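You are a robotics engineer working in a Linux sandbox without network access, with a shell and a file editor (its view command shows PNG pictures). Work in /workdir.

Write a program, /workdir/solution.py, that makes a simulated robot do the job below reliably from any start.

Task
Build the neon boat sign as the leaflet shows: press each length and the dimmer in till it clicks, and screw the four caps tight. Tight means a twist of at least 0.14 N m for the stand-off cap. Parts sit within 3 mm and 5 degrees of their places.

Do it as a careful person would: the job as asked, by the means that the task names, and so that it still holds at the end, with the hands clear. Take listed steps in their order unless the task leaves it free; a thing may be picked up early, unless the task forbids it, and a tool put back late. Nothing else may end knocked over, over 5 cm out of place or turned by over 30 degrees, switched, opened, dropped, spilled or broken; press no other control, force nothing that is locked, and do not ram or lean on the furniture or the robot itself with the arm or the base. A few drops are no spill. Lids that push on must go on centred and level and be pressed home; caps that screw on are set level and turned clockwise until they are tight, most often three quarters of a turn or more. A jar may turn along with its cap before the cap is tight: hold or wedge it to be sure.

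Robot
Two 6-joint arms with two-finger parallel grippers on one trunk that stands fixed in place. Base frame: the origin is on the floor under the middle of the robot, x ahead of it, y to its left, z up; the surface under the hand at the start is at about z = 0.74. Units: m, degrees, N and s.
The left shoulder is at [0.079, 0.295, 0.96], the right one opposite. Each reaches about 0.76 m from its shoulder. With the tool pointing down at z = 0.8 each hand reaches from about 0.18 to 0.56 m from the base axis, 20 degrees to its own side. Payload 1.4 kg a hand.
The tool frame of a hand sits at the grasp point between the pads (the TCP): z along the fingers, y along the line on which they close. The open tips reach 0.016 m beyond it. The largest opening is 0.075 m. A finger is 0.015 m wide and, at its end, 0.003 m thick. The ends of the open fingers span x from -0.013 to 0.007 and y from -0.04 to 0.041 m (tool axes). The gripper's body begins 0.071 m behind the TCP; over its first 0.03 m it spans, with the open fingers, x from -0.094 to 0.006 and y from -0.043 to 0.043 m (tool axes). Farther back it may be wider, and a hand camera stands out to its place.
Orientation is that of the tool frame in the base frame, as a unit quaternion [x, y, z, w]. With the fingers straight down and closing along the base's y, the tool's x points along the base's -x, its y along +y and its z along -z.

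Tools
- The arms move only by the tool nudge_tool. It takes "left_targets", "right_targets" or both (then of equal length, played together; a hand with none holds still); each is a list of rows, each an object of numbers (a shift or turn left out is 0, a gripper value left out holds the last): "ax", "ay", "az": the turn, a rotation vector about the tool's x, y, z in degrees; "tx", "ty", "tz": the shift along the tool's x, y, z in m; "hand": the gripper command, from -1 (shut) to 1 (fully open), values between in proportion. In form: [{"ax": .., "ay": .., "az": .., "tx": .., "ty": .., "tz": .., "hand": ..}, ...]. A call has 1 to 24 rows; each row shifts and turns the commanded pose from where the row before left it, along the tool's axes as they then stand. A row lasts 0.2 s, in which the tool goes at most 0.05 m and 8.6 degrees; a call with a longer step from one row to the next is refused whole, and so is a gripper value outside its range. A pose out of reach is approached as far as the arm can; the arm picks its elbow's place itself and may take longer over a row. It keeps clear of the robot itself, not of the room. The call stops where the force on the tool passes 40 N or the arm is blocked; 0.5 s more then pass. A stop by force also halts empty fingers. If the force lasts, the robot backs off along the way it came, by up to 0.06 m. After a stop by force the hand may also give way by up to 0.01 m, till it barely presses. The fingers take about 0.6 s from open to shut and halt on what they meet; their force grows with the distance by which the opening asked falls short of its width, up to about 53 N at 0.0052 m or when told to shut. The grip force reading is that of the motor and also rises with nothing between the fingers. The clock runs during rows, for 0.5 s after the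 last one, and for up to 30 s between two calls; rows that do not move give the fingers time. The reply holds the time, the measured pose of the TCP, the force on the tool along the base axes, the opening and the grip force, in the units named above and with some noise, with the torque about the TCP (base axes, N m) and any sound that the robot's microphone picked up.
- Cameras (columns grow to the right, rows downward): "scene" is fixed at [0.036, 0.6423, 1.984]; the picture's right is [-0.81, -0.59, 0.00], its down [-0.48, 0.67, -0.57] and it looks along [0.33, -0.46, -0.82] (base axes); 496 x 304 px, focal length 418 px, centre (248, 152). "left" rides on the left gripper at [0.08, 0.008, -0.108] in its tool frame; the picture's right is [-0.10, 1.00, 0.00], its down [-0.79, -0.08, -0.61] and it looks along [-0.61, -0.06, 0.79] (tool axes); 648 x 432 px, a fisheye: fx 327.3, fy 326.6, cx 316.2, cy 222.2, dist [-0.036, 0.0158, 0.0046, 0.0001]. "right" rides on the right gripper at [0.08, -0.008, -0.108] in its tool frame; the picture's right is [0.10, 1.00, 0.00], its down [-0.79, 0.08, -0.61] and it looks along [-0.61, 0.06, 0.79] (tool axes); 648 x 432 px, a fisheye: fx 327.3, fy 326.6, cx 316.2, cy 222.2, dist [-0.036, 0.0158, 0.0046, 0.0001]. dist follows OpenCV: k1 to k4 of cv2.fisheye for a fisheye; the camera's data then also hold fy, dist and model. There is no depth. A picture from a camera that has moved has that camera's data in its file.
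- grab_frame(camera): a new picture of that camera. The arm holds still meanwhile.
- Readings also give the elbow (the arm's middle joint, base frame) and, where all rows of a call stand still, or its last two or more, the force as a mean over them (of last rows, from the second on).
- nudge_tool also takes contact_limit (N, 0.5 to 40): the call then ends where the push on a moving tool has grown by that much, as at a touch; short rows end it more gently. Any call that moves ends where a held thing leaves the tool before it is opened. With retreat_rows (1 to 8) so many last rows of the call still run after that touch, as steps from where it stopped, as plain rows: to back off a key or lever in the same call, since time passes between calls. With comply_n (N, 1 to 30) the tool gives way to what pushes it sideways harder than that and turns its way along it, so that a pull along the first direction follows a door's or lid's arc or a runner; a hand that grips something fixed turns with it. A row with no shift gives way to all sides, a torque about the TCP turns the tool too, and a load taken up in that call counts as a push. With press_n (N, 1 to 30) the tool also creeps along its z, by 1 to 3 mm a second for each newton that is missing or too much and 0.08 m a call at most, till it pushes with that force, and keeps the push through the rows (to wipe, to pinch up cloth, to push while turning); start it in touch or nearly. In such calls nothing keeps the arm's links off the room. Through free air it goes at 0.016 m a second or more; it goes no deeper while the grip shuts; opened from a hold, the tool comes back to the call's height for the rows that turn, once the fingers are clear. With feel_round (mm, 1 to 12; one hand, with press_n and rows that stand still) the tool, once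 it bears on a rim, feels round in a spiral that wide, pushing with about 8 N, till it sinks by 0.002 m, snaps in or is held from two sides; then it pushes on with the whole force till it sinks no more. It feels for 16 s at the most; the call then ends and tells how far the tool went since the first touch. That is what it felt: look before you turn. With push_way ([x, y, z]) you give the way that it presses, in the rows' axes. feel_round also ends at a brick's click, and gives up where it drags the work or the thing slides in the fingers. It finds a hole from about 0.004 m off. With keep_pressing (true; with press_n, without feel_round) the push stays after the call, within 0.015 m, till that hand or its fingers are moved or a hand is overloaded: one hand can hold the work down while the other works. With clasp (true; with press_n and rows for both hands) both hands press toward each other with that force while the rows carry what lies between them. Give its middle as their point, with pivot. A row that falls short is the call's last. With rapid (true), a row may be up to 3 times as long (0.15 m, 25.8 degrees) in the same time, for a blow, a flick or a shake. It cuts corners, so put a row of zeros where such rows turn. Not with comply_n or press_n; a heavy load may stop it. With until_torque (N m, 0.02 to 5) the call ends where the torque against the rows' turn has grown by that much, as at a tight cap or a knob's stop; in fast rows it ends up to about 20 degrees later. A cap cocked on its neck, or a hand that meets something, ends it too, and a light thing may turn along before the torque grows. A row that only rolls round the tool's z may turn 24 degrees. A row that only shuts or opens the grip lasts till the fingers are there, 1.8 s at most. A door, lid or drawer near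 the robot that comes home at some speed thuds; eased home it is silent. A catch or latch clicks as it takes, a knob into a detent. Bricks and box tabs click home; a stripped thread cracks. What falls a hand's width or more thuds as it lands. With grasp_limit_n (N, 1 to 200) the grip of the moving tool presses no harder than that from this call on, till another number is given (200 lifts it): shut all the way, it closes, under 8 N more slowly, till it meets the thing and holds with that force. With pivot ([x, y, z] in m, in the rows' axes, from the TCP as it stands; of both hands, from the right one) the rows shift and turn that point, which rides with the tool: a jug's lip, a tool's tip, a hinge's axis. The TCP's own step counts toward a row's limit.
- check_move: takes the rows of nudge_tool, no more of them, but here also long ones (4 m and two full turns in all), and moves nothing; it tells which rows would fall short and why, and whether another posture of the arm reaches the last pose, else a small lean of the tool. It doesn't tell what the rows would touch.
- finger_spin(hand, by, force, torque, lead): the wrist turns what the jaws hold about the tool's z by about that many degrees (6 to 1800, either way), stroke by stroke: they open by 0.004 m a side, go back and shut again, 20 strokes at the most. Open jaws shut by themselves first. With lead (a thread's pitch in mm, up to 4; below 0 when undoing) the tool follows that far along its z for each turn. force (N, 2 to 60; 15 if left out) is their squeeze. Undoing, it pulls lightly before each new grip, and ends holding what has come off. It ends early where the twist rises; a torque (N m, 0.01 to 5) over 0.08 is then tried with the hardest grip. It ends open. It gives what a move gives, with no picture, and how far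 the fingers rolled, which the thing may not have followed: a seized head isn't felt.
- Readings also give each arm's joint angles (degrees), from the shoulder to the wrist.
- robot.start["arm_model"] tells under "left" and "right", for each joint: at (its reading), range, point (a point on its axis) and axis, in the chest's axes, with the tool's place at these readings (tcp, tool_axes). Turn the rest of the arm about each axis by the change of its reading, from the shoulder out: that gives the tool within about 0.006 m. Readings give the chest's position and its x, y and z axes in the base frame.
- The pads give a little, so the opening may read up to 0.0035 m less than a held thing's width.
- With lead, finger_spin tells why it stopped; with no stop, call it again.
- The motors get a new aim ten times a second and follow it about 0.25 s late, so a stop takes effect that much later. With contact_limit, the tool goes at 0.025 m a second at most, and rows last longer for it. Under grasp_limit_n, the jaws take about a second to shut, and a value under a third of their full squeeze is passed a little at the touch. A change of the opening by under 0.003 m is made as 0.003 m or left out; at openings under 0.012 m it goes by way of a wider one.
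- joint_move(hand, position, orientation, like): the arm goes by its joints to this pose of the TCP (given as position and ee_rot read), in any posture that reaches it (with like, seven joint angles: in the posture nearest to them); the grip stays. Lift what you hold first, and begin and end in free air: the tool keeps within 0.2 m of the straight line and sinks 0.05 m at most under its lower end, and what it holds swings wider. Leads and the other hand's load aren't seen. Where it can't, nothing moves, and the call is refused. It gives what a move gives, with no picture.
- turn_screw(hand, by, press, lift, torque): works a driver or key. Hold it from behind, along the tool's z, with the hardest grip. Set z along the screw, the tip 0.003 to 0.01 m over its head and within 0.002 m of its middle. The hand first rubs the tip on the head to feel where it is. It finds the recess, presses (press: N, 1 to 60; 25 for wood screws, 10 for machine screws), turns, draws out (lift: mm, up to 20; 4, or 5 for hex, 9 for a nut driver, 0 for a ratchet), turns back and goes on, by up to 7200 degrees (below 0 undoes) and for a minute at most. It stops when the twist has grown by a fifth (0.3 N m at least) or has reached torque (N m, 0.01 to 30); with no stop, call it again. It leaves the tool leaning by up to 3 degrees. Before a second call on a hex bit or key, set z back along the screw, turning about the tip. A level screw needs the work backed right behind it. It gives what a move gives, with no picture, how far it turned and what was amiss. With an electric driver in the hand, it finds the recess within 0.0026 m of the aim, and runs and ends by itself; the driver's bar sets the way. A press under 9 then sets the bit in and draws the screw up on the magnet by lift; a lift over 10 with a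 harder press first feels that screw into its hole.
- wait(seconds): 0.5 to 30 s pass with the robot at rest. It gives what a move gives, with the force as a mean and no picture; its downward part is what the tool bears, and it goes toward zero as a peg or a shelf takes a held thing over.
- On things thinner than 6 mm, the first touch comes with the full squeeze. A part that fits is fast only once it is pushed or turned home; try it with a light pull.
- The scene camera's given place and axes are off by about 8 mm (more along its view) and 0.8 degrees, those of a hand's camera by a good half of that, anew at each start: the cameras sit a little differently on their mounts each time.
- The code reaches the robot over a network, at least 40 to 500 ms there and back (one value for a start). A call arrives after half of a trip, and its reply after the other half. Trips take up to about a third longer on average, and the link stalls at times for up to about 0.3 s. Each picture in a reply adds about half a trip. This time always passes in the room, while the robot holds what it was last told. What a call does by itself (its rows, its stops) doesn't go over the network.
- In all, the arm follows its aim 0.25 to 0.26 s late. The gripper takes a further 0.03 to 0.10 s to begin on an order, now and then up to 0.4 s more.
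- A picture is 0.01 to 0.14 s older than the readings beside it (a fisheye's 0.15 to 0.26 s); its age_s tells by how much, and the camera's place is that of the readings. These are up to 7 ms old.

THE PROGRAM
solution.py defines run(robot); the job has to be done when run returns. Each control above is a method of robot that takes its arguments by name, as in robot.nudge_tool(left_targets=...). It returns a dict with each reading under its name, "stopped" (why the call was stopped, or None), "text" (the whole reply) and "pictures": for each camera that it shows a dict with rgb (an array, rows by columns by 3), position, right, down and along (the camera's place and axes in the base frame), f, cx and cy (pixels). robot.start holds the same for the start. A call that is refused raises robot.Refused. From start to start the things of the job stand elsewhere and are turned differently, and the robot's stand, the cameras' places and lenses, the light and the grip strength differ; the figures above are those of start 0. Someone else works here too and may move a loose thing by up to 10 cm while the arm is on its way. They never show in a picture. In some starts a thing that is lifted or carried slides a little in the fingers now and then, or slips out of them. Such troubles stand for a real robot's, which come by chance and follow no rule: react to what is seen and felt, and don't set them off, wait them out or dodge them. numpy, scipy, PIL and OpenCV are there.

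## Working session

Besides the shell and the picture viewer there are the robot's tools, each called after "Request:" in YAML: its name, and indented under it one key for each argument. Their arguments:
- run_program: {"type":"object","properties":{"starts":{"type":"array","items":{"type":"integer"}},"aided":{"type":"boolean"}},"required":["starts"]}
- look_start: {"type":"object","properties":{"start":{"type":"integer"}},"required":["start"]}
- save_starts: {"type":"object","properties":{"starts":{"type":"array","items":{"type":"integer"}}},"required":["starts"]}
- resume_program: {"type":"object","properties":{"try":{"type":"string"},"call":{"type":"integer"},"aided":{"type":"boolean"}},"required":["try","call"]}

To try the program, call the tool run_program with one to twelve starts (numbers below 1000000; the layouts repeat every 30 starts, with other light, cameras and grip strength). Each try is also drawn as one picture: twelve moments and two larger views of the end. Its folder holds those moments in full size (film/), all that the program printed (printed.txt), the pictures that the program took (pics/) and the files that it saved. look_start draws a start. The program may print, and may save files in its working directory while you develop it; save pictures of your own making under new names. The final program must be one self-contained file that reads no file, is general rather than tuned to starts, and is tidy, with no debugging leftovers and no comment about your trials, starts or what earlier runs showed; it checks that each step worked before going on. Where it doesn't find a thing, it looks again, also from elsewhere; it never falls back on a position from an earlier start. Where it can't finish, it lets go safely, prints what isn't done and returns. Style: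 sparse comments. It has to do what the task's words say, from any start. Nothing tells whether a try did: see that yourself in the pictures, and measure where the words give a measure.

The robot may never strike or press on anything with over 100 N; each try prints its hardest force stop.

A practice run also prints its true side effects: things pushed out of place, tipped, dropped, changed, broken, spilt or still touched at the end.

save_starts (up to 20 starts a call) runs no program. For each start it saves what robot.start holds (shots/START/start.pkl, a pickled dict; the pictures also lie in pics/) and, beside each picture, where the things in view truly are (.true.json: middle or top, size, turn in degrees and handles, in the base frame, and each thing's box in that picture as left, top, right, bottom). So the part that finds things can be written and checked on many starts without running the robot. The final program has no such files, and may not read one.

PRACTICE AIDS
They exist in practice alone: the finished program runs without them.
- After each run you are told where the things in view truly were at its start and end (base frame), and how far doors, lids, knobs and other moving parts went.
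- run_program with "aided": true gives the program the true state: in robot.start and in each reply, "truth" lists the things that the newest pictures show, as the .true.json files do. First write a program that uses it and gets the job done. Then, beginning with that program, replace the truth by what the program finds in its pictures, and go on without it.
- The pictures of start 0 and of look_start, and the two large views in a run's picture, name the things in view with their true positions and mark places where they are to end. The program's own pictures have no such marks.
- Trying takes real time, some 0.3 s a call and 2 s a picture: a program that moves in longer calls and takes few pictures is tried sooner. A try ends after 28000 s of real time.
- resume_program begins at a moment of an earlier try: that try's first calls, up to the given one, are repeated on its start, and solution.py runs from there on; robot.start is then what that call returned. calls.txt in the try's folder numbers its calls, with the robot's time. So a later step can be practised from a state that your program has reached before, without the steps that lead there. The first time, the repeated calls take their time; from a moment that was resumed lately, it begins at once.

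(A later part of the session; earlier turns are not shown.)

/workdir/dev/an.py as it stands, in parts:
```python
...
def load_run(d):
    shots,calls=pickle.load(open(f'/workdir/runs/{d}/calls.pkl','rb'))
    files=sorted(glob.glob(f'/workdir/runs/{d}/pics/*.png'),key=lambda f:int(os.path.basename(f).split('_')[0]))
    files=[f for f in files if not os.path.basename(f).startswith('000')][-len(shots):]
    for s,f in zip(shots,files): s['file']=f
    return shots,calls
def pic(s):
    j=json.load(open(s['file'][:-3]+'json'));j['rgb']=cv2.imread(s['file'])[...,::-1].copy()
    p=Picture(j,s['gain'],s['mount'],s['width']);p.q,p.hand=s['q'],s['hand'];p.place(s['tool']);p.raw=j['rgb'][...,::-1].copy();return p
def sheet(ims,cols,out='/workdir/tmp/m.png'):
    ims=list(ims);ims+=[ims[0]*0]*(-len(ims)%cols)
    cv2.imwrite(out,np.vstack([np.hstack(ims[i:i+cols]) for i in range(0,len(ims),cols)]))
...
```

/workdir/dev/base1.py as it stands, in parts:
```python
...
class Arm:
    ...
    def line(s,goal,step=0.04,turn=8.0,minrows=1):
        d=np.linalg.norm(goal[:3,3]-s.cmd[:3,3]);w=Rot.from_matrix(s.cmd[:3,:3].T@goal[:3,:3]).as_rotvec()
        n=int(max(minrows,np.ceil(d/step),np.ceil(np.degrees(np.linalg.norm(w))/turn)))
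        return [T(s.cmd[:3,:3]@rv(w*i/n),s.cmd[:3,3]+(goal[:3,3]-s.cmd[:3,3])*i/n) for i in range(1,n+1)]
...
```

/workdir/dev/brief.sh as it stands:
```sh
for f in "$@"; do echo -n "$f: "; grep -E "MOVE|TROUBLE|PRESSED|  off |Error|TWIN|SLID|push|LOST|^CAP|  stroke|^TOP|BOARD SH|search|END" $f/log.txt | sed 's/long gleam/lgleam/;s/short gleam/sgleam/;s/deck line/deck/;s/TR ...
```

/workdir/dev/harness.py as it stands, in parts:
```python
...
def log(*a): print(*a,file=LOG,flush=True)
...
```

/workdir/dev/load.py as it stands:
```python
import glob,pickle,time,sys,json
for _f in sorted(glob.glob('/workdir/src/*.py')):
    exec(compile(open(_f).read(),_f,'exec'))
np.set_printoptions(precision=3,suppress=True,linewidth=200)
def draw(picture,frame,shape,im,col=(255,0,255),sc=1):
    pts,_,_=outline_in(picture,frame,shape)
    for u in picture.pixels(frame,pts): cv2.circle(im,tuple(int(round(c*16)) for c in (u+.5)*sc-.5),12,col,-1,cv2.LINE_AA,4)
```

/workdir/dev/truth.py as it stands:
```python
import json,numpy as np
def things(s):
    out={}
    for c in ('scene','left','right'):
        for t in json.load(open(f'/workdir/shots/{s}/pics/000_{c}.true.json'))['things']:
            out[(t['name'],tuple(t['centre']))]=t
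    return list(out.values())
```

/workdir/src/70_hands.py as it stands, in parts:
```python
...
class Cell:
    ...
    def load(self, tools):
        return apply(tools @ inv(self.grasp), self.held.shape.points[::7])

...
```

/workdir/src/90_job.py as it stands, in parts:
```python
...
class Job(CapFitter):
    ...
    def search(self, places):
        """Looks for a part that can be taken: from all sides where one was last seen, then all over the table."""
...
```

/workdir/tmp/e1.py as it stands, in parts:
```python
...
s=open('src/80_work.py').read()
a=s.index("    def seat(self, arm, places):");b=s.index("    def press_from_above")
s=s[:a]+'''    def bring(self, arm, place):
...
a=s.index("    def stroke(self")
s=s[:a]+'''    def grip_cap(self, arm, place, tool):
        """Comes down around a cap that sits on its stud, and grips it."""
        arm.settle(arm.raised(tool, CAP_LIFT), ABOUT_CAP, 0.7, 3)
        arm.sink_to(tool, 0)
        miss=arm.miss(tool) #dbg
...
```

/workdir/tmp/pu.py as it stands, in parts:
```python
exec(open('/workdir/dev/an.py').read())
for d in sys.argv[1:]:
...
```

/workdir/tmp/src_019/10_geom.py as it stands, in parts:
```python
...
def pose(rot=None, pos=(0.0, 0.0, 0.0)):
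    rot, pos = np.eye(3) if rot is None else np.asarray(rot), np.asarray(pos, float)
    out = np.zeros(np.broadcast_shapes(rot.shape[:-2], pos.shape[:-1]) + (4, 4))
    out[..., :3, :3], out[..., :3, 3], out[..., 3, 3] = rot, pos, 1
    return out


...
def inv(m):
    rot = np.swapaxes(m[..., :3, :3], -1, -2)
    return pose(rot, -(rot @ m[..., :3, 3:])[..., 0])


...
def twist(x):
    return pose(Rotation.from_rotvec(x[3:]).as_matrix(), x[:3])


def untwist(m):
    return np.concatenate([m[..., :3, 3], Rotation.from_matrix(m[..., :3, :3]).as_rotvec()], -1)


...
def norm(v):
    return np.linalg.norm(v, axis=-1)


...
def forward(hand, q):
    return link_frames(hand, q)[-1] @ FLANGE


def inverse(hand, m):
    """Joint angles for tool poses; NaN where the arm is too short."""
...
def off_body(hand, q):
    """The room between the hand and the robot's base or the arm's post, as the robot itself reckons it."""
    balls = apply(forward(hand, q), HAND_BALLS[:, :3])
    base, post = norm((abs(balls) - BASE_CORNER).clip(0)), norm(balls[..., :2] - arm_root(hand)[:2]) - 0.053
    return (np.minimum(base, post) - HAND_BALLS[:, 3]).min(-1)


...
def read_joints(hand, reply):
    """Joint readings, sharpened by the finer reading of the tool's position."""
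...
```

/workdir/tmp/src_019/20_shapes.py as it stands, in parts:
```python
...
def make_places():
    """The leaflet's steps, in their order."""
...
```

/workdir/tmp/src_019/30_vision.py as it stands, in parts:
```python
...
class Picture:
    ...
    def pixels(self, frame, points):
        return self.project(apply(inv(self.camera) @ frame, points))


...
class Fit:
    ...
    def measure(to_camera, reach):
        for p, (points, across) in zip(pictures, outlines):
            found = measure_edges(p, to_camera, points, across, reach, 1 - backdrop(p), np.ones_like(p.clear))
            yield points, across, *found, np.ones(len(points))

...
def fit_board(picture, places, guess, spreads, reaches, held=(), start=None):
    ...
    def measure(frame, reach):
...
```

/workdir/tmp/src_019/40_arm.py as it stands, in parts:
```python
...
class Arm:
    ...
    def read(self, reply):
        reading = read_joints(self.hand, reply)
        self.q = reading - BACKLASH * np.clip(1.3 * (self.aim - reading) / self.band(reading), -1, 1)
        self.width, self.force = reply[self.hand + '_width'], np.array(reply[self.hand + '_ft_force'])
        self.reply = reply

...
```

```bash
cd /workdir && cat > tmp/a.py <<'E'
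exec(open('/workdir/dev/an.py').read())
import re
out={}
for f in sorted(glob.glob('/workdir/runs/0[12]*/log.txt')):
    L=open(f).read().split('\n');idx=[i for i,l in enumerate(L) if l.startswith(('MOVE','TOP'))]+[len(L)]
    for i,j in zip(idx,idx[1:]):
        l=L[i]
        if not l.startswith('MOVE') or ' seat ' not in l: continue
        m=re.search(r'hold \[([^\]]*)\]',l)
        if not m: continue
        name=re.match(r'MOVE (.*?) (left|right)',l)[1];h=np.array(m[1].split(),float)
        res=[];fz=0
        for x in L[i:j]:
            if ' push ' in x: fz=float(re.search(r'F \[([^\]]*)\]',x)[1].split()[2])
            if 'PRESSED' in x: res.append(('OK' if 'True' in x else 'no')+'%.0f'%fz)
        if res: out.setdefault(name,[]).append('%s(%.0f,%.0f)%s'%(f.split('/')[3].replace('_start','/')[1:],h[0],h[1],','.join(res)))
P={p.shape.name:p.shape for p in make_places()}
for k,v in out.items(): print(k,'COM',(P[k].line.mean(0)[:2]*1000).round(0),' '.join(v))
E
python3 tmp/a.py; grep -h -A14 "^TOP gull right 0.0262" runs/020_start12/log.txt | head -0; python3 - <<'E'
exec(open('/workdir/dev/an.py').read())
shots,calls=load_run('020_start12')
for c,name,k,r in calls:
    if c in (810,811,812,813,824,825,826,827,836,837,849,850) and name!='grab_frame':
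        h='right' if 'right_targets' in k or k.get('hand')=='right' else 'left'
        rows=k.get(h+'_targets',[])
        print(c,name,read_joints(h,r).round(1),r[h+'_position'],r[h+'_ft_force'],len(rows),np.round(np.sum([[x[a]*s for a,s in zip(('tx','ty','tz','ax','ay','az'),(1000,1000,1000,1,1,1))] for x in rows],0),0))
E
```

```text
wave COM [-0.  0.] 16/0(2,1)OK28 16/0(2,1)OK21 20/1(2,1)OK18 20/1(4,2)OK16 20/10(2,1)OK19 20/10(-2,-1)OK20 20/12(2,1)OK22 20/12(4,2)OK17 20/28(17,5)OK18 20/28(4,2)OK17
hull COM [ 0. -8.] 16/0(0,-15)OK9 20/1(6,-15)no29,no29 20/10(-1,-15)OK26 20/12(14,-15)OK31 20/28(5,-15)OK25
deck line COM [-0.  0.] 16/0(-46,-0)OK13 17/0(-9,0)OK12 20/10(-20,0)no31,no31,no30 20/10(1,-0)OK24 20/12(-17,0)OK24
mast COM [-0.  0.] 16/0(10,-0)no0 17/0(10,-0)OK24 18/4(10,-0)OK30 20/1(8,-0)OK29 20/10(2,0)OK31 20/12(8,-0)OK10
horizon COM [-0.  0.] 16/3(3,0)OK13 20/1(3,0)OK30 20/10(-11,-0)OK24 20/12(3,0)OK24 20/28(2,0)OK19
jib COM [  1. -13.] 16/3(17,-44)no15,no15,no14 16/3(-2,2)OK21 20/1(2,7)OK24 20/10(-1,3)OK29 20/12(-2,2)OK31 20/28(4,10)OK24
mainsail COM [ -1. -15.] 16/3(-0,5)OK30 20/1(-3,8)no28 20/10(-0,5)OK17 20/12(-3,8)no28 20/28(-5,11)no30
gull COM [-0.  1.] 17/0(-6,-4)OK24 17/0(-6,-4)OK26 17/3(-9,-2)OK24 17/3(6,-4)OK24 17/4(-7,-3)OK24 17/4(-6,-4)no11 20/1(-10,-1)OK22 20/1(23,7)OK22 20/10(-9,-2)no30 20/10(21,5)no30 20/12(-6,-4)OK23 20/12(-6,-4)no11 20/28(6,-4)OK28 20/28(10,-1)OK10
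dimmer COM [0. 0.] 17/0(15,-0)OK24 17/3(17,-0)OK24 17/4(-17,0)no29,no29 20/1(8,0)OK23 20/10(17,-0)OK23 20/12(-17,0)OK25 20/28(-19,0)no0
pennant COM [0. 0.] 17/3(8,0)OK11 20/28(8,0)OK18
sun COM [0. 5.] 17/3(-17,16)OK24 20/1(-7,19)OK20 20/10(-17,16)OK30 20/12(17,16)OK20 20/28(36,-3)no30
short gleam COM [0. 0.] 17/4(-6,-0)OK23 20/1(-15,0)no13 20/10(-12,-0)OK23 20/28(-16,0)OK9
long gleam COM [-0.  0.] 20/1(6,0)no10 20/12(2,-0)OK10 20/28(-1,0)OK9
811 nudge_tool [ 28.5  64.  -38.   31.4  14.5 -22.9] [0.5738, 0.0075, 0.7984] [5.2, 2.8, 11.1] 4 [70. 21. 26. -4. 11.  3.]
812 nudge_tool [ 28.6  63.5 -37.7  30.8  14.6 -23. ] [0.5757, 0.0097, 0.8028] [-3.6, -2.1, 3.8] 3 [36. 16. 25. -3.  6.  1.]
813 joint_move [ 28.5  63.5 -37.7  31.   14.5 -23. ] [0.5757, 0.0081, 0.803] [-11.2, -6.3, 1.1] 0 0.0
824 nudge_tool [ 32.8  65.7 -43.9  37.9 -15.8  29.8] [0.5762, 0.0035, 0.8069] [-6.0, -4.2, 2.1] 4 [ 38. -10.  37.   2.   4.  -2.]
825 nudge_tool [ 32.7  66.2 -44.3  38.5 -15.4  30. ] [0.5743, 0.0034, 0.8026] [4.6, 3.0, 12.3] 4 [ 63. -22.  27.   3.  11.  -3.]
826 nudge_tool [ 32.7  65.6 -43.8  37.9 -15.7  30.1] [0.5762, 0.0037, 0.8068] [-4.1, -3.7, 3.0] 3 [ 38. -10.  22.   2.   7.  -1.]
827 joint_move [ 32.8  65.7 -43.8  37.9 -15.8  30.1] [0.5759, 0.0042, 0.8064] [-8.2, -4.7, 4.0] 0 0.0
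836 nudge_tool [-28.1  65.8 -42.4  36.8  -2.    2.4] [0.5793, 0.0182, 0.7958] [-9.5, 3.1, 13.6] 5 [72. 11. 23. -1. 13. -0.]
837 nudge_tool [-28.2  66.  -43.6  37.2  -2.1   2.3] [0.5816, 0.0159, 0.7999] [0.8, 0.9, 4.2] 3 [40. -2. 21.  0.  8.  0.]
849 nudge_tool [ 27.8  60.  -27.4  19.9   0.4   1.6] [0.5883, -0.0183, 0.7928] [4.3, 4.5, 13.1] 4 [91. -9. 27. -0. 15. -0.]
850 nudge_tool [ 27.5  60.4 -27.5  17.9   0.8   1.5] [0.5954, -0.0175, 0.7932] [-1.4, -0.8, 1.6] 3 [35. -9. 26.  1.  5.  0.]
```

```bash
cd /workdir && cat > tmp/a.py <<'E'
exec(open('/workdir/dev/an.py').read())
rows_=[]
for f in sorted(glob.glob('/workdir/runs/0*/calls.pkl')):
    d=f.split('/')[3]
    if d[:3]<'016' or d[:3]=='019': continue
    shots,calls=pickle.load(open(f,'rb'));cmd={}
    for c,name,k,r in calls:
        if name=='joint_move':
            cmd[k['hand']]=pose(Rotation.from_quat(k['orientation']).as_matrix(),k['position'])
        if name!='nudge_tool': continue
        h='right' if 'right_targets' in k else 'left'
        if h not in cmd: continue
        T=cmd[h];Ts=[]
        for x in k[h+'_targets']:
            T=T@twist(np.r_[x['tx'],x['ty'],x['tz'],np.radians([x['ax'],x['ay'],x['az']])]);Ts.append(T)
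        q=read_joints(h,r);M=forward(h,q)
        blocked='blocked' in (r['stopped'] or '')
        if blocked:
            import re
            n=int(re.search(r'row (\d+)',r['text'])[1]);T=Ts[min(n,len(Ts))-1]
        e=untwist(inv(M)@T);lead=inverse(h,T)-q
        if len(Ts)<8 and (blocked or (not r['stopped'] and 'reach' not in r['text'] and norm(e[:3])>.05)): rows_.append((blocked,norm(e[:3])*1000,np.degrees(norm(e[3:])),lead,d,c,r[h+'_ft_force'][2]))
        cmd[h]=T
        if r['stopped'] or 'reach' in r['text']: del cmd[h]
ok=[x for x in rows_ if not x[0]]
print(len(ok))
for key in (lambda x:x[1],lambda x:x[2],lambda x:abs(x[3]).max(),lambda x:x[3][3]):
    for x in sorted(ok,key=key)[-4:]: print('ok  %.0f mm %.1f deg'%x[1:3],x[3].round(1),*x[4:])
    print()
for x in rows_:
    if x[0]: print('BLK %.0f mm %.1f deg'%x[1:3],x[3].round(1),*x[4:])
E
python3 tmp/a.py
```

```text
225
ok  145 mm 22.7 deg [-0.2  9.6  5.1  7.7 -3.9 -0.6] 017_start0 135 24.3
ok  147 mm 22.3 deg [-0.3  9.4  5.1  7.5 -3.1 -1.2] 020_start10 449 23.8
ok  148 mm 22.7 deg [-0.2  9.5  5.4  7.7 -2.8 -0.4] 018_start4 141 24.7
ok  149 mm 22.7 deg [-0.  10.   5.5  6.8 -4.  -0.3] 016_start0 284 25.2

ok  149 mm 22.7 deg [-0.  10.   5.5  6.8 -4.  -0.3] 016_start0 284 25.2
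ok  145 mm 22.7 deg [-0.2  9.6  5.1  7.7 -3.9 -0.6] 017_start0 135 24.3
ok  148 mm 22.7 deg [-0.2  9.5  5.4  7.7 -2.8 -0.4] 018_start4 141 24.7
ok  142 mm 22.8 deg [-0.   9.1  5.2  8.3 -3.1 -0.2] 016_start0 283 24.0

ok  106 mm 5.9 deg [-0.1 10.2  3.6 -9.9 -4.4 -1.7] 016_start0 288 0.2
ok  120 mm 11.5 deg [-0.1 10.2  4.2 -3.7 -4.7 -0.9] 016_start0 285 28.5
ok  98 mm 17.1 deg [ 0.2  4.4  2.3 10.3  0.2  0.4] 020_start12 849 13.1
ok  115 mm 7.0 deg [-0.2 11.   3.7 -9.9 -5.1 -1.5] 016_start0 287 2.9

ok  125 mm 21.2 deg [0.2 7.9 4.3 8.7 4.1 0.6] 020_start12 342 24.4
ok  109 mm 18.8 deg [-0.   6.1  3.9  8.7  2.4  0.3] 020_start12 341 17.6
ok  129 mm 20.5 deg [-0.   7.1  4.2  9.1  0.2 -0.1] 017_start4 117 18.2
ok  98 mm 17.1 deg [ 0.2  4.4  2.3 10.3  0.2  0.4] 020_start12 849 13.1

BLK 127 mm 22.2 deg [-0.1  6.7  4.1 10.3  6.6 -0.2] 016_start3 116 1.5
BLK 127 mm 22.3 deg [ 0.   6.7  4.1 10.3  6.8 -0.1] 016_start3 129 2.1
BLK 127 mm 22.2 deg [ 0.   6.8  4.1 10.3  6.8 -0. ] 016_start3 149 2.1
BLK 132 mm 21.1 deg [ 0.2  7.7  4.3  8.9 -3.3 -0.1] 017_start4 92 3.0
BLK 135 mm 21.8 deg [0.1 7.6 4.5 9.7 2.  0. ] 017_start4 106 4.5
BLK 169 mm 25.6 deg [ 0.4 10.3  5.3 10.   2.4  0.6] 017_start4 118 4.6
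BLK 116 mm 9.1 deg [-0.3 10.5  4.3 -5.7 -1.  -0.8] 017_start4 149 3.6
BLK 144 mm 22.8 deg [ 0.4  8.2  4.2 10.2 -0.9  0.7] 020_start12 812 3.8
BLK 140 mm 22.0 deg [0.1 8.3 4.  9.5 3.7 0.5] 020_start12 826 3.0
BLK 143 mm 22.6 deg [0.  7.6 5.8 9.2 1.1 0.5] 020_start12 837 4.2
BLK 146 mm 23.4 deg [-0.1  7.2  4.4 11.8 -0.7  0.2] 020_start12 850 1.6
```

```bash
cd /workdir && for s in 1 10 28; do grep -B3 "board is not where" runs/020_start$s/log.txt | grep -E "board [0-9]" | cut -c1-110 | sed "s/^/$s /"; done; grep -h "^  board" runs/020_start{1,10,12,28}/log.txt | awk '{b=int($4*20)/20; n[b]++; c[b]+=$3} END{for(k in n) print k,n[k],int(c[k]/n[k])}' | sort -n; cat dev/replay.py | head -40; grep -n "def draw" -A8 dev/load.py
```

```text
1   board 112 153 0.50 [-0.18 -1.7  -0.07  0.09  0.12  0.28] sd [0.13 0.09 0.1 ]
1   board 113 120 0.44 [ 0.42  0.91 -0.31  0.14 -0.15 -0.01] sd [0.15 0.11 0.11]
1   board 123 139 0.48 [-0.24  0.37 -0.55  0.1  -0.04  0.07] sd [0.16 0.1  0.1 ]
1   board 130 158 0.52 [-0.26  0.61  0.09  0.15  0.2  -0.01] sd [0.11 0.09 0.1 ]
1   board 131 142 0.49 [ 0.03 -0.07 -0.45 -0.04 -0.07  0.05] sd [0.11 0.1  0.1 ]
1   board 138 139 0.46 [-0.31  0.36 -0.23  0.16  0.2  -0.06] sd [0.15 0.09 0.1 ]
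1   board 145 122 0.44 [-0.18  0.18 -0.42  0.24  0.06 -0.05] sd [0.11 0.09 0.11]
1   board 158 137 0.47 [-1.14 -1.   -0.23 -0.24  0.21  0.09] sd [0.16 0.11 0.1 ]
10   board 195 336 0.57 [ 1.17 -0.11 -0.59  0.07 -0.05 -0.04] sd [0.3  0.14 0.14]
10   board 196 263 0.46 [-0.97  0.28 -0.1   0.08  0.07 -0.02] sd [0.32 0.14 0.13]
10   board 233 27 0.04 [-0.82  3.09 -2.85  0.59 -0.53 -0.21] sd [3.11 1.71 1.59]
28   board 282 228 0.39 [-0.5   2.97 -0.95  0.22 -0.   -0.19] sd [0.17 0.48 0.15]
0 1 27
0.35 1 228
0.4 2 121
0.45 5 164
0.5 9 168
0.55 10 247
0.6 53 230
0.65 54 237
0.7 28 245
0.75 56 276
0.8 75 227
0.85 72 227
0.9 36 206
0.95 13 193
# replays a recorded run through the program that made it: G=load(run); patch G.*; play(G,run)
import pickle,glob,os,json,cv2,types,sys,numpy as np
class Done(BaseException): pass
class Replay:
    class Refused(Exception): pass
    def __init__(s,d,upto=1e9):
        d='/workdir/runs/'+d;s.shots,s.calls=pickle.load(open(d+'/calls.pkl','rb'));s.i=0;s.n=0;s.upto=upto
        s.files=[f for f in sorted(glob.glob(d+'/pics/*.png'),key=lambda f:int(os.path.basename(f).split('_')[0])) if not os.path.basename(f).startswith('000')][-len(s.shots):]
        s.start=pickle.load(open(d+'/start.pkl','rb')) if os.path.exists(d+'/start.pkl') else pickle.load(open('/workdir/shots/%s/start.pkl'%d.split('start')[1],'rb'))
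    def __getattr__(s,name):
        if name.startswith('_'): raise AttributeError(name)
        def call(**k):
            if s.i>=min(len(s.calls),s.upto): raise Done
            c=s.calls[s.i];s.i+=1
            if c[1]!=name: print('DIVERGED at',c[0],c[1],name);raise Done
            r=dict(c[3],pictures={})
            if name=='grab_frame':
                f=s.files[s.n];j=json.load(open(f[:-3]+'json'));j['rgb']=cv2.imread(f)[...,::-1].copy();r['pictures']={k['camera']:j};r['truth']=s.shots[s.n]['truth'];s.n+=1
            return r
        return call
def load(d):
    os.makedirs('/workdir/tmp/rp',exist_ok=True);os.chdir('/workdir/tmp/rp');G=types.ModuleType('sol');sys.modules['sol']=G
    exec(compile(open('/workdir/runs/%s/solution.py'%d).read(),'sol.py','exec'),G.__dict__);return G
def play(G,d,upto=1e9):
    try: G.run(Replay(d,upto))
    except Done: pass
5:def draw(picture,frame,shape,im,col=(255,0,255),sc=1):
6-    pts,_,_=outline_in(picture,frame,shape)
7-    for u in picture.pixels(frame,pts): cv2.circle(im,tuple(int(round(c*16)) for c in (u+.5)*sc-.5),12,col,-1,cv2.LINE_AA,4)
```

```bash
cd /workdir && cat > tmp/bd.py <<'E'
exec(open('/workdir/dev/an.py').read())
ims=[]
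_Fit=Fit
class Fit(_Fit):
    def __init__(s,measure,*a,**k):
        _Fit.__init__(s,measure,*a,**k);s.parts=list(measure(s.pose,3))
for d,n in [a.split(':') for a in sys.argv[1:]]:
    shots,_=load_run(d);s=shots[int(n)];p=pic(s);places=make_places()
    for pl,st in zip(places,s['states']): pl.state=st
    held=[]
    if 'held' in s:
        sh={x.shape.name:x.shape for x in places}[s['held']];held=[(s['tool']@inv(s['grasp']),sh)]
    f=fit_board(p,places,s['board'],(0.004,0.004,0.003,1,1,1),(8,5,3,3),held)
    im=cv2.resize(np.uint8((p.raw/255.)**.7*255),None,fx=1.2,fy=1.2)
    for pts,_,off,_,found,vis,tr in f.parts:
        for u,o,fo,v in zip(p.pixels(f.pose,pts),off,found,vis):
            if fo or v: cv2.circle(im,tuple(int(c*1.2) for c in u),1,(0,255,0) if fo and abs(o)<1.2 else (0,255,255) if fo else (0,0,255),-1)
    print(d,n,f.count,round(f.share,2),[(int((x[4]&(abs(x[2])<1.2)).sum()),int((x[4]|x[5]).sum())) for x in f.parts])
    ims.append(im[::-1,::-1][60:,40:-40])
sheet(ims,2)
E
python3 tmp/bd.py 020_start1:113 020_start1:145 020_start10:196 020_start28:282
```

```text
020_start1 113 120 0.44 [(53, 117), (5, 33), (24, 60), (21, 27), (0, 0), (0, 0), (0, 16), (17, 18)]
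020_start1 145 122 0.44 [(63, 122), (5, 36), (27, 64), (16, 21), (0, 0), (0, 0), (0, 17), (10, 18)]
020_start10 196 263 0.46 [(17, 37), (6, 25), (0, 0), (15, 29), (3, 14), (2, 33), (46, 85), (12, 78), (62, 102), (51, 71), (34, 64), (9, 16), (0, 0), (0, 0), (0, 18)]
020_start28 282 228 0.39 [(15, 38), (16, 16), (11, 77), (22, 77), (53, 107), (4, 9), (40, 66), (18, 48), (14, 20), (11, 51), (17, 35), (0, 0), (0, 0), (0, 16), (0, 0), (0, 0), (9, 17)]
```

View /workdir/tmp/m.png

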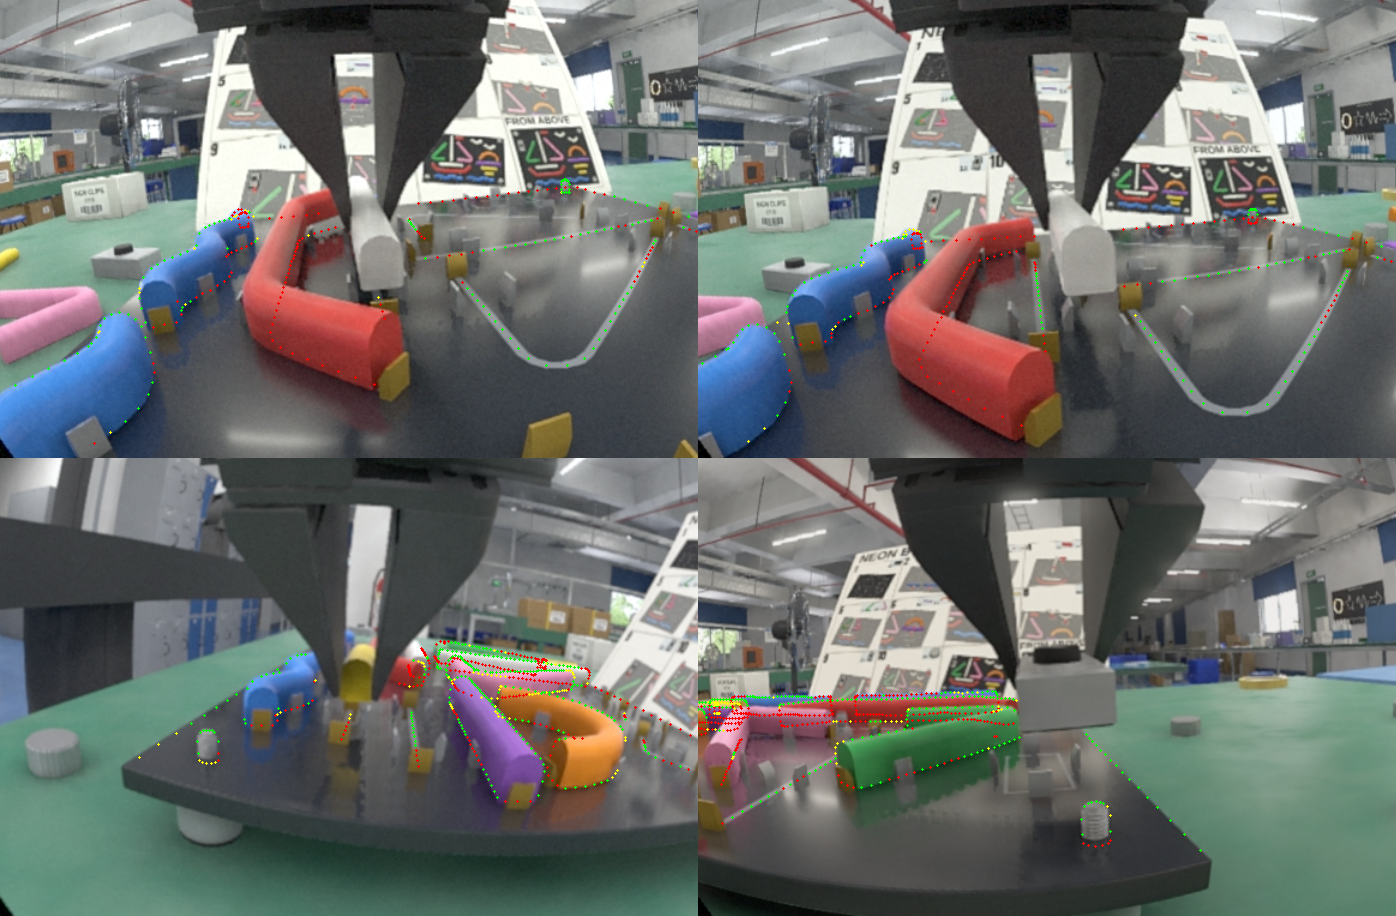

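```bash
cd /workdir && cat > tmp/a.py <<'E'
exec(open('/workdir/dev/an.py').read())
import re
for d in ('020_start1','020_start12','020_start10','020_start28'):
    shots,calls=load_run(d);cmd={}
    for c,name,k,r in calls:
        if name=='joint_move':
            cmd[k['hand']]=pose(Rotation.from_quat(k['orientation']).as_matrix(),k['position'])
        if name!='nudge_tool': continue
        h='right' if 'right_targets' in k else 'left'
        if h not in cmd: continue
        T=cmd[h];Ts=[]
        for x in k[h+'_targets']:
            T=T@twist(np.r_[x['tx'],x['ty'],x['tz'],np.radians([x['ax'],x['ay'],x['az']])]);Ts.append(T)
        if 'out of reach' in r['text']:
            t=re.search(r'can: (.*)',r['text'])[1];n=int(re.search(r'row (\d+)',t)[1]);q=inverse(h,np.array(Ts))
            print(d[4:],c,h,len(Ts),t[:14],t[-32:],'q',q[n-1].round(0),'p',Ts[n-1][:3,3].round(3),'off',(off_body(h,q[max(n-2,0):n+1])*1000).round(0))
        cmd[h]=T
        if r['stopped'] or 'reach' in r['text']: del cmd[h]
E
python3 tmp/a.py; awk '/^MOVE pennant/{f=1} /^MOVE jib/{f=0} f' runs/020_start1/log.txt | cut -c1-170 | head -30; grep -B7 -A16 -m1 "the mast does not lie" runs/020_start28/log.txt | cut -c1-170; grep -B3 "mast does not lie\|pennant does not lie" runs/020_start1/log.txt | head -8 | cut -c1-170
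```

```text
start1 630 left 18 row 7 (row 7:  hort by 0.001 m and 3.0 degrees) q [11.  0. 46. 56. -1.  1.] p [0.2  0.32 0.86] off [12.  9.  9.]
start1 636 left 18 row 8 (row 8:  hort by 0.002 m and 8.0 degrees) q [ 9. -1. 47. 56.  0.  7.] p [0.2  0.33 0.86] off [ 9.  9. 12.]
start1 642 left 18 row 7 (row 7:  hort by 0.002 m and 5.0 degrees) q [11.  0. 46. 56. -1.  1.] p [0.2  0.32 0.86] off [12.  9.  9.]
start1 950 left 2 row 1 (row 1:  hort by 0.012 m and 2.0 degrees) q [-60.  66. -28.  61.  13. -64.] p [ 0.28 -0.08  0.73] off [4. 4.]
start1 1011 left 2 row 1 (row 1:  short by 0.01 m and 1.0 degrees) q [-58.  62. -22.  60.   8. -65.] p [ 0.27 -0.06  0.73] off [6. 6.]
start28 287 left 18 row 5 (row 5:  hort by 0.001 m and 3.0 degrees) q [12. -2. 47. 56. -3. -7.] p [0.2  0.32 0.86] off [14.  8.  5.]
start28 293 left 18 row 5 (row 5:  hort by 0.001 m and 3.0 degrees) q [12. -2. 47. 56. -3. -7.] p [0.2  0.32 0.86] off [14.  8.  5.]
start28 299 left 18 row 5 (row 5:  hort by 0.001 m and 5.0 degrees) q [12. -2. 47. 56. -3. -7.] p [0.2  0.32 0.87] off [14.  8.  5.]
start28 305 left 18 row 5 (row 5:  hort by 0.001 m and 3.0 degrees) q [12. -2. 47. 56. -3. -7.] p [0.2  0.32 0.87] off [14.  8.  5.]
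start28 1004 right 4 row 2 (row 2:  hort by 0.003 m and 1.0 degrees) q [26. 10. 56.  6. -3. 16.] p [ 0.29 -0.19  0.78] off [12.  4. -3.]
MOVE pennant left cost 7.7 carry [0.32 0.17] from [0.23 0.32 0.74] to [-0.03  0.11] hold [12.4  -2.39 19.42] tilt 31 t 958.8 call 621
  ways [41.7, 3.2, 6.8]
  spot 208 pennant 33 1.00 sd 0.5 [ 0.47 -0.94 -0.59 -0.01  0.01 -0.44]
TROUBLE the pennant rests on another side than expected 
  FOOT 209 eye [ 24.89 106.64 143.83] [132.0, 132.0] False
  crease 0.02
  spot 209 pennant 0 0.00 sd 28.3 [  0.     0.     0.     0.     0.   180.01]
TROUBLE the pennant does not lie where it was seen 
  search 210 [0.23 0.32] [('pennant', array([0.23, 0.32, 0.74]))] [([0.216, 0.325, 0.746], 75.0, 90)]
  search 211 [0.23 0.32] [('pennant', array([0.23, 0.32, 0.74]))] [([0.216, 0.325, 0.746], 75.0, 90)]
  #630 nudge_tool: left hand out of reach, approached as far as the arm can: row 7 (row 7: the arm would meet the robot's body; short by 0.001 m and 3.0 degrees)
TROUBLE a pose is out of reach 
  search 212 [0.23 0.32] [('pennant', array([0.23, 0.32, 0.74]))] [([0.216, 0.325, 0.746], 75.0, 90)]
  search 213 [0.23 0.32] [('pennant', array([0.23, 0.32, 0.74]))] [([0.216, 0.325, 0.746], 75.0, 90)]
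  #636 nudge_tool: left hand out of reach, approached as far as the arm can: row 8 (row 8: the arm would meet the robot's body; short by 0.002 m and 8.0 degrees)
TROUBLE a pose is out of reach 
  search 214 [0.23 0.32] [('pennant', array([0.23, 0.32, 0.74]))] [([0.216, 0.325, 0.746], 75.0, 90)]
  search 215 [0.23 0.32] [('pennant', array([0.23, 0.32, 0.74]))] [([0.216, 0.325, 0.746], 75.0, 90)]
  #642 nudge_tool: left hand out of reach, approached as far as the arm can: row 7 (row 7: the arm would meet the robot's body; short by 0.002 m and 5.0 degrees)
TROUBLE a pose is out of reach 
checkpoint c642 call 642 t 993.1
  ways [32.6, 2.7, 26.4]
  spot 79 deck line 67 1.00 sd 1.6 [ -0.32 -11.67  -0.96   0.     0.07   0.12]
TROUBLE the deck line rests on another side than expected 
checkpoint c263 call 263 t 441.1
  FOOT 80 eye [ 74.4   95.58 159.16] [316.0, 316.0] False
  crease 0.02
  spot 80 mast 0 0.00 sd 28.3 [  0.     0.     0.     0.     0.   180.01]
TROUBLE the mast does not lie where it was seen 
  search 81 [0.22 0.31] [('mast', array([0.22, 0.31, 0.74]))] [([0.219, 0.314, 0.746], 0.0, 90)]
  FOOT 82 eye [-75.42 -93.95 160.09] [320.0, 320.0] False
  crease 0.00
  spot 82 mast 0 0.00 sd 28.3 [ 0.  0.  0.  0.  0. -0.]
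TROUBLE the mast does not lie where it was seen 
  search 83 [0.22 0.31] [('mast', array([0.22, 0.31, 0.74]))] [([0.219, 0.314, 0.746], 0.0, 90)]
  FOOT 84 eye [ 75.04  95.76 159.74] [316.0, 316.0] False
  crease 0.00
  spot 84 mast 0 0.00 sd 28.3 [  0.     0.     0.     0.     0.   180.01]
TROUBLE the mast does not lie where it was seen 
  search 85 [0.22 0.31] [('mast', array([0.22, 0.31, 0.74]))] [([0.219, 0.314, 0.746], 0.0, 90)]
  search 86 [0.22 0.31] [('mast', array([0.22, 0.31, 0.74]))] [([0.219, 0.314, 0.746], 0.0, 90)]
  #287 nudge_tool: left hand out of reach, approached as far as the arm can: row 5 (row 5: the arm would meet the robot's body; short by 0.001 m and 3.0 degrees)
TROUBLE a pose is out of reach 
  search 87 [0.22 0.31] [('mast', array([0.22, 0.31, 0.74]))] [([0.219, 0.314, 0.746], 0.0, 90)]
  search 88 [0.22 0.31] [('mast', array([0.22, 0.31, 0.74]))] [([0.219, 0.314, 0.746], 0.0, 90)]
  FOOT 204 eye [ 24.78 104.7  143.48] [132.0, 132.0] False
  crease 0.02
  spot 204 pennant 0 0.00 sd 28.3 [  0.     0.     0.     0.     0.   180.01]
TROUBLE the pennant does not lie where it was seen 
--
  FOOT 206 eye [ 24.02 106.78 143.45] [132.0, 132.0] False
  crease 0.01
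  spot 206 pennant 0 0.00 sd 28.3 [  0.     0.     0.     0.     0.   180.01]
```

```bash
cd /workdir && cat > tmp/a.py <<'E'
exec(open('/workdir/dev/an.py').read())
ims=[]
for d,ns in (('020_start1',(208,209,210)),('020_start28',(80,81,82))):
    shots,calls=load_run(d)
    for n in ns:
        im=cv2.resize(cv2.imread(shots[n]['file']),None,fx=.7,fy=.7)[::-1,::-1].copy();cv2.putText(im,str(n),(4,14),0,.5,(0,255,255),1);ims.append(im);print(n,shots[n]['gain'])
sheet(ims,3)
E
python3 tmp/a.py; ls shots | tr '\n' ' '; cat dev/plantest.py | head -50
```

```text
208 [1.01 0.98 0.98]
209 [0.86 0.89 0.87]
210 [1.06 1.02 1.02]
80 [1.07 1.13 1.13]
81 [1.19 1.18 1.21]
82 [1.06 1.11 1.12]
0 1 10 11 12 13 14 15 16 17 18 19 2 20 21 22 23 24 25 26 27 28 29 3 30 31 32 33 34 35 36 37 38 39 4 5 6 7 8 9 exec(open('/workdir/dev/load.py').read());exec(open('/workdir/dev/truth.py').read())
class R: pass
def setup(s,seed=0):
    r=R();r.start=pickle.load(open(f'/workdir/shots/{s}/start.pkl','rb'))
    arms={h:Arm(r,h) for h in SIDE};cal=Calibration(arms);th=things(s);b=[t for t in th if 'board' in t['name']][0]
    cal.board=flat_pose(*b['centre'][:2],BOARD_Z,b['yaw']);bench=Bench(cal);rng=np.random.default_rng(s+seed)
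    sh={p.shape.name:p.shape for p in bench.places}
    for t in th:
        n=t['name'].replace('neon ','')
        if n not in sh: continue
        k=sh[n];yaw=t['yaw']+(90 if n in('mast','dimmer') else 0)
        if t['tilt']>45: k=k.on_side;pass
        mid=(k.points.max(0)+k.points.min(0))/2*[1,1,0]
        bench.things.append(Thing(k,flat_pose(*t['centre'][:2],TABLE_Z,yaw)@pose(None,-mid),.3))
    c=bench.cells;near=min(apply(t.pose,t.shape.points)[:,0].min() for t in bench.things)-.015
    near=min(near,apply(cal.board,grid((-.18,.18),(-.135,.135),(0,)))[:,0].min()-.02)
    leaf=(c[...,0]>b['centre'][0]+.24)&(abs(c[...,1]-b['centre'][1]-.03)<.17)&~bench.near_things(.03)
    bench.bare=(c[...,0]>near)&(abs(c[...,1]-b['centre'][1])<.62)&~leaf;bench.open=~leaf;bench.pale=leaf
    while sum(t.shape.name=='cap' for t in bench.things)<4:
        p=np.array([rng.uniform(near+.03,.72),rng.uniform(-.65,-.1),TABLE_Z])
        if norm(p[:2]-[.06,-.3])<.69 and bench.off_board(p)>.03 and min(norm(apply(t.pose,t.shape.line)-p).min() for t in bench.things)>.04 and not(p[0]>b['centre'][0]+.2 and abs(p[1]-b['centre'][1]-.03)<.2):
            bench.things.append(Thing(sh['cap'],pose(None,p),.3))
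    return bench,list(arms.values())
if __name__=='__main__':
  for s in map(int,sys.argv[1:]):
    bench,arms=setup(s);out=[];t0=time.time();n=0
    for place in bench.places:
        th=[t for t in bench.things if t.shape.upright is place.shape]
        th=min(th,key=lambda t:norm(t.pose[:3,3]-(bench.board@place.seat)[:3,3]));o=''
        for k in range(6):
            pl=Planner(bench,arms,th,place);m=pl.best();n+=1
            if m is None: o+='NONE' if any(np.isfinite(c).any() for c in pl.seat_costs.values()) else 'NOSEAT';break
            h=m.arm.hand[0]
            if m.kind=='seat' and place.shape.name=='cap':
                o+='%s%.0f:%d'%(h,m.cost,7.5*len(longest_stroke(pl.relief,m.arm,bench.board@place.seat,m.hold))-7.5);break
            if m.kind=='seat':
                c,seat,short=rate_seats(bench,pl.relief,m.arm,place,m.hold[None]);lean=angle_between(seat[0,:3,2],UP)
                o+='%s%.0f'%(h,m.cost)+('s'*int(short[0]>0))+('/%.0f'%lean if lean>1 else '');break
            o+=h+('R' if m.kind=='roll' else 'M')+('%.0f'%m.cost if m.cost>9 else '')+'>';th.pose=th.pose@pose(None,(0,.012,0)) if m.kind=='roll' else m.spot
            if m.kind=='roll': th.shape=th.shape.upright
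        else: o+='LOOP'
        bench.things.remove(th);place.state='seated';out.append(place.shape.name[:4]+':'+o)
    print(s,n,'%.0fs'%(time.time()-t0),' '.join(out),flush=True)
```

View /workdir/tmp/m.png

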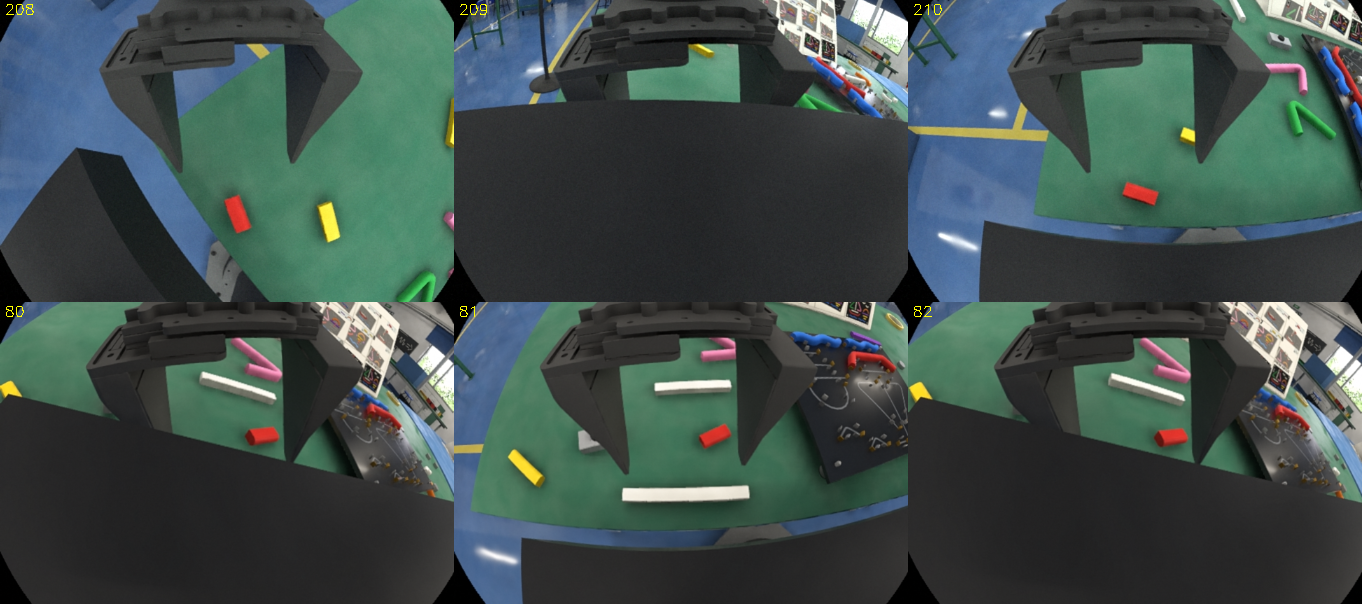

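```bash
cd /workdir && for s in 1 10 12 28; do echo -n "$s: "; grep -E "FOOT|crease|ROLLED|^MOVE.* roll " runs/020_start$s/log.txt | sed 's/\[ */[/g' | awk '/FOOT/{c=($NF=="True")?"c":"";n=$2;next} /crease/{printf " %s%s(%s)",$2,c,n;next} /ROLLED/{printf " OK |";next} /MOVE/{printf ":%s",substr($2,1,3)}'; echo; done; cat > tmp/a.py <<'E'
exec(open('/workdir/dev/an.py').read())
import re
L=open('/workdir/runs/020_start1/log.txt').read()
shots,calls=load_run('020_start1')
for m in re.finditer(r'FOOT (\d+) .*\n  crease (\S+)\n  spot \d+ mast',L):
    s=shots[int(m[1])];t=[x for x in s['truth'] if 'mast' in x['name']][0]
    print(m[1],m[2],((s['tool']@s['mount'])[:3,3]-t['centre']).round(2),t['centre'],t['yaw'],t['tilt'])
print(t)
E
python3 tmp/a.py
```

```text
1:  0.39(105):dec OK | 0.12(170):mas 0.11(174):mas 0.10c(178):mas 0.11(182):mas 0.12c(186):mas 0.11(190):mas 0.11(194):mas OK | 0.02(204) 0.01(206) 0.02(209) 0.53(283):hor OK | 0.32(303):lon OK | 0.48(317):sho OK |
10:  0.06(48):dec 0.06(52):dec 0.06c(56):dec 0.02(60):dec:dec OK | 0.46(98):pen 0.49(102):pen 0.49c(106):pen 0.01(110):pen 0.01c(114):pen 0.48(118):pen 0.47(122):pen 0.45(143):hor 0.40(147):hor OK | 0.06(163):lon 0.06(167):lon:lon 0.06(172):lon 0.06c(176):lon:lon:lon 0.05(184):sho 0.06(188):sho OK |
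12:  0.06(42):dec 0.05(46):dec 0.07c(50):dec 0.07(54):dec OK | 0.37(70):pen 0.36(74):pen 0.44c(78):pen 0.39(82):pen 0.42c(86):pen 0.40(90):pen 0.35(94):pen 0.56(165):hor OK | 0.33(187):lon OK | 0.06(197):sho 0.08(201):sho 0.08c(205):sho 0.05(209):sho 0.06c(213):sho 0.07(217):sho 0.06(221):sho
28:  0.05(54) 0.42(56):dec 0.42(60):dec 0.39c(64):dec 0.41(68):dec 0.42c(72):dec 0.42(76):dec 0.02(80) 0.00(82) 0.00(84) 0.03(93):pen OK | 0.47(176):hor 0.48(180):hor:hor OK | 0.52(200):lon OK | 0.38(210):sho 0.06(214):sho 0.38c(218):sho 0.07(222):sho 0.06c(226):sho 0.08(230):sho 0.05(234):sho OK |
170 0.12 [-0.1   0.07  0.14] [0.267, 0.07, 0.746] 177.0 90
174 0.11 [-0.1   0.07  0.14] [0.268, 0.07, 0.746] 177.0 90
178 0.10 [-0.1   0.08  0.14] [0.268, 0.07, 0.746] 177.0 90
182 0.11 [-0.1   0.07  0.14] [0.268, 0.07, 0.746] 177.0 90
186 0.12 [-0.1   0.07  0.14] [0.268, 0.07, 0.746] 177.0 90
190 0.11 [-0.1   0.07  0.14] [0.269, 0.07, 0.746] 177.0 90
194 0.11 [-0.1   0.07  0.14] [0.269, 0.07, 0.746] 177.0 90
{'name': 'neon mast', 'centre': [0.269, 0.07, 0.746], 'size': [0.012, 0.14, 0.015], 'yaw': 177.0, 'tilt': 90, 'foot_top_z': [0.74, 0.752]}
```

```bash
cd /workdir && bash dev/brief.sh runs/020_start1 runs/020_start10 runs/020_start12 runs/020_start28 runs/018_* | grep -o "SCREW[^;]*" | cut -c1-120; grep -h "  stroke" runs/020_start{1,10,12,28}/log.txt | awk '$3=="True"&&$2<60{print $2,"sum",$5,"h",$9,$14,$15,$16}' | tr '\n' ';'; cat runs/020_start1/printed.txt | tail -5
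```

```text
SCREW@1724 r 142 142 142 142 142 142 142 82* 3*
SCREW@1944 r 142 142 142 143 142 143 143 83* 7*
SCREW@2159 r BSH [!do not get round the cap ]
SCREW@2176 r 100* 105* 142 142 142 142 [!have missed the cap ]
SCREW@2367 l 41* 97 97 37* 97 97 97 97 97 97 97 98 28* 5*???????????
SCREW@2055 r 142 142 143 142 143 143 142 80* 15*
SCREW@2297 r [!do not get round the cap ]
SCREW@2315 r [!do not get round the cap ] [    log('key',round(robot.start['left_position'][0],4))
SCREW@2151 r [!do not get round the cap ]
SCREW@2169 r 142 142 142 142 142 142 142 82* 15*
SCREW@2394 r BSH 134 134 134 134 134 [!have missed the cap ]
SCREW@1791 r 142 142 142 142 142 142 142 79* 11*
SCREW@2013 r [!do not get round the cap ]
SCREW@2029 r [!do not get round the cap ]
SCREW@2044 r [!do not get round the cap ]
SCREW@2059 r [!do not get round the cap ]
SCREW@2074 r 142 142 [!do not get round the cap ] [    log('key',round(robot.start['left_position'][0],4))
SCREW@351 l 119 119 119 None [!is not on its stud ]
SCREW@243 r 135 134 134 135 135 135 135 132* 7*
SCREW@477 r 142 142 143 143 143 142 142 81* 20*
SCREW@480 l 142 142 142 142 142 142 143 84* 4*
3 sum 1076 h -1.7 [-0.09, -0.08, -0.2];7 sum 1081 h -0.7 [-0.01, 0.04, -0.24];41 sum 0 h 1.3 [-0.54, -0.07, -0.17];37 sum 236 h 0.6 [-0.58, -0.09, -0.19];28 sum 1051 h -1.4 [-0.06, -0.01, -0.23];5 sum 1079 h -1.7 [-0.11, -0.09, -0.17];15 sum 1076 h -0.8 [0.06, -0.06, -0.33];15 sum 1074 h -1.1 [0.02, -0.12, -0.3];11 sum 1073 h -0.5 [0.01, -0.01, -0.25];  File "solution.py", line 2260, in advance
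    if job.robot.time>2600 or open('log.txt').read().count('TROUBLE')>30: raise Enough
                                                                          ^^^^^^^^^^^^
<run_path>.Enough
```

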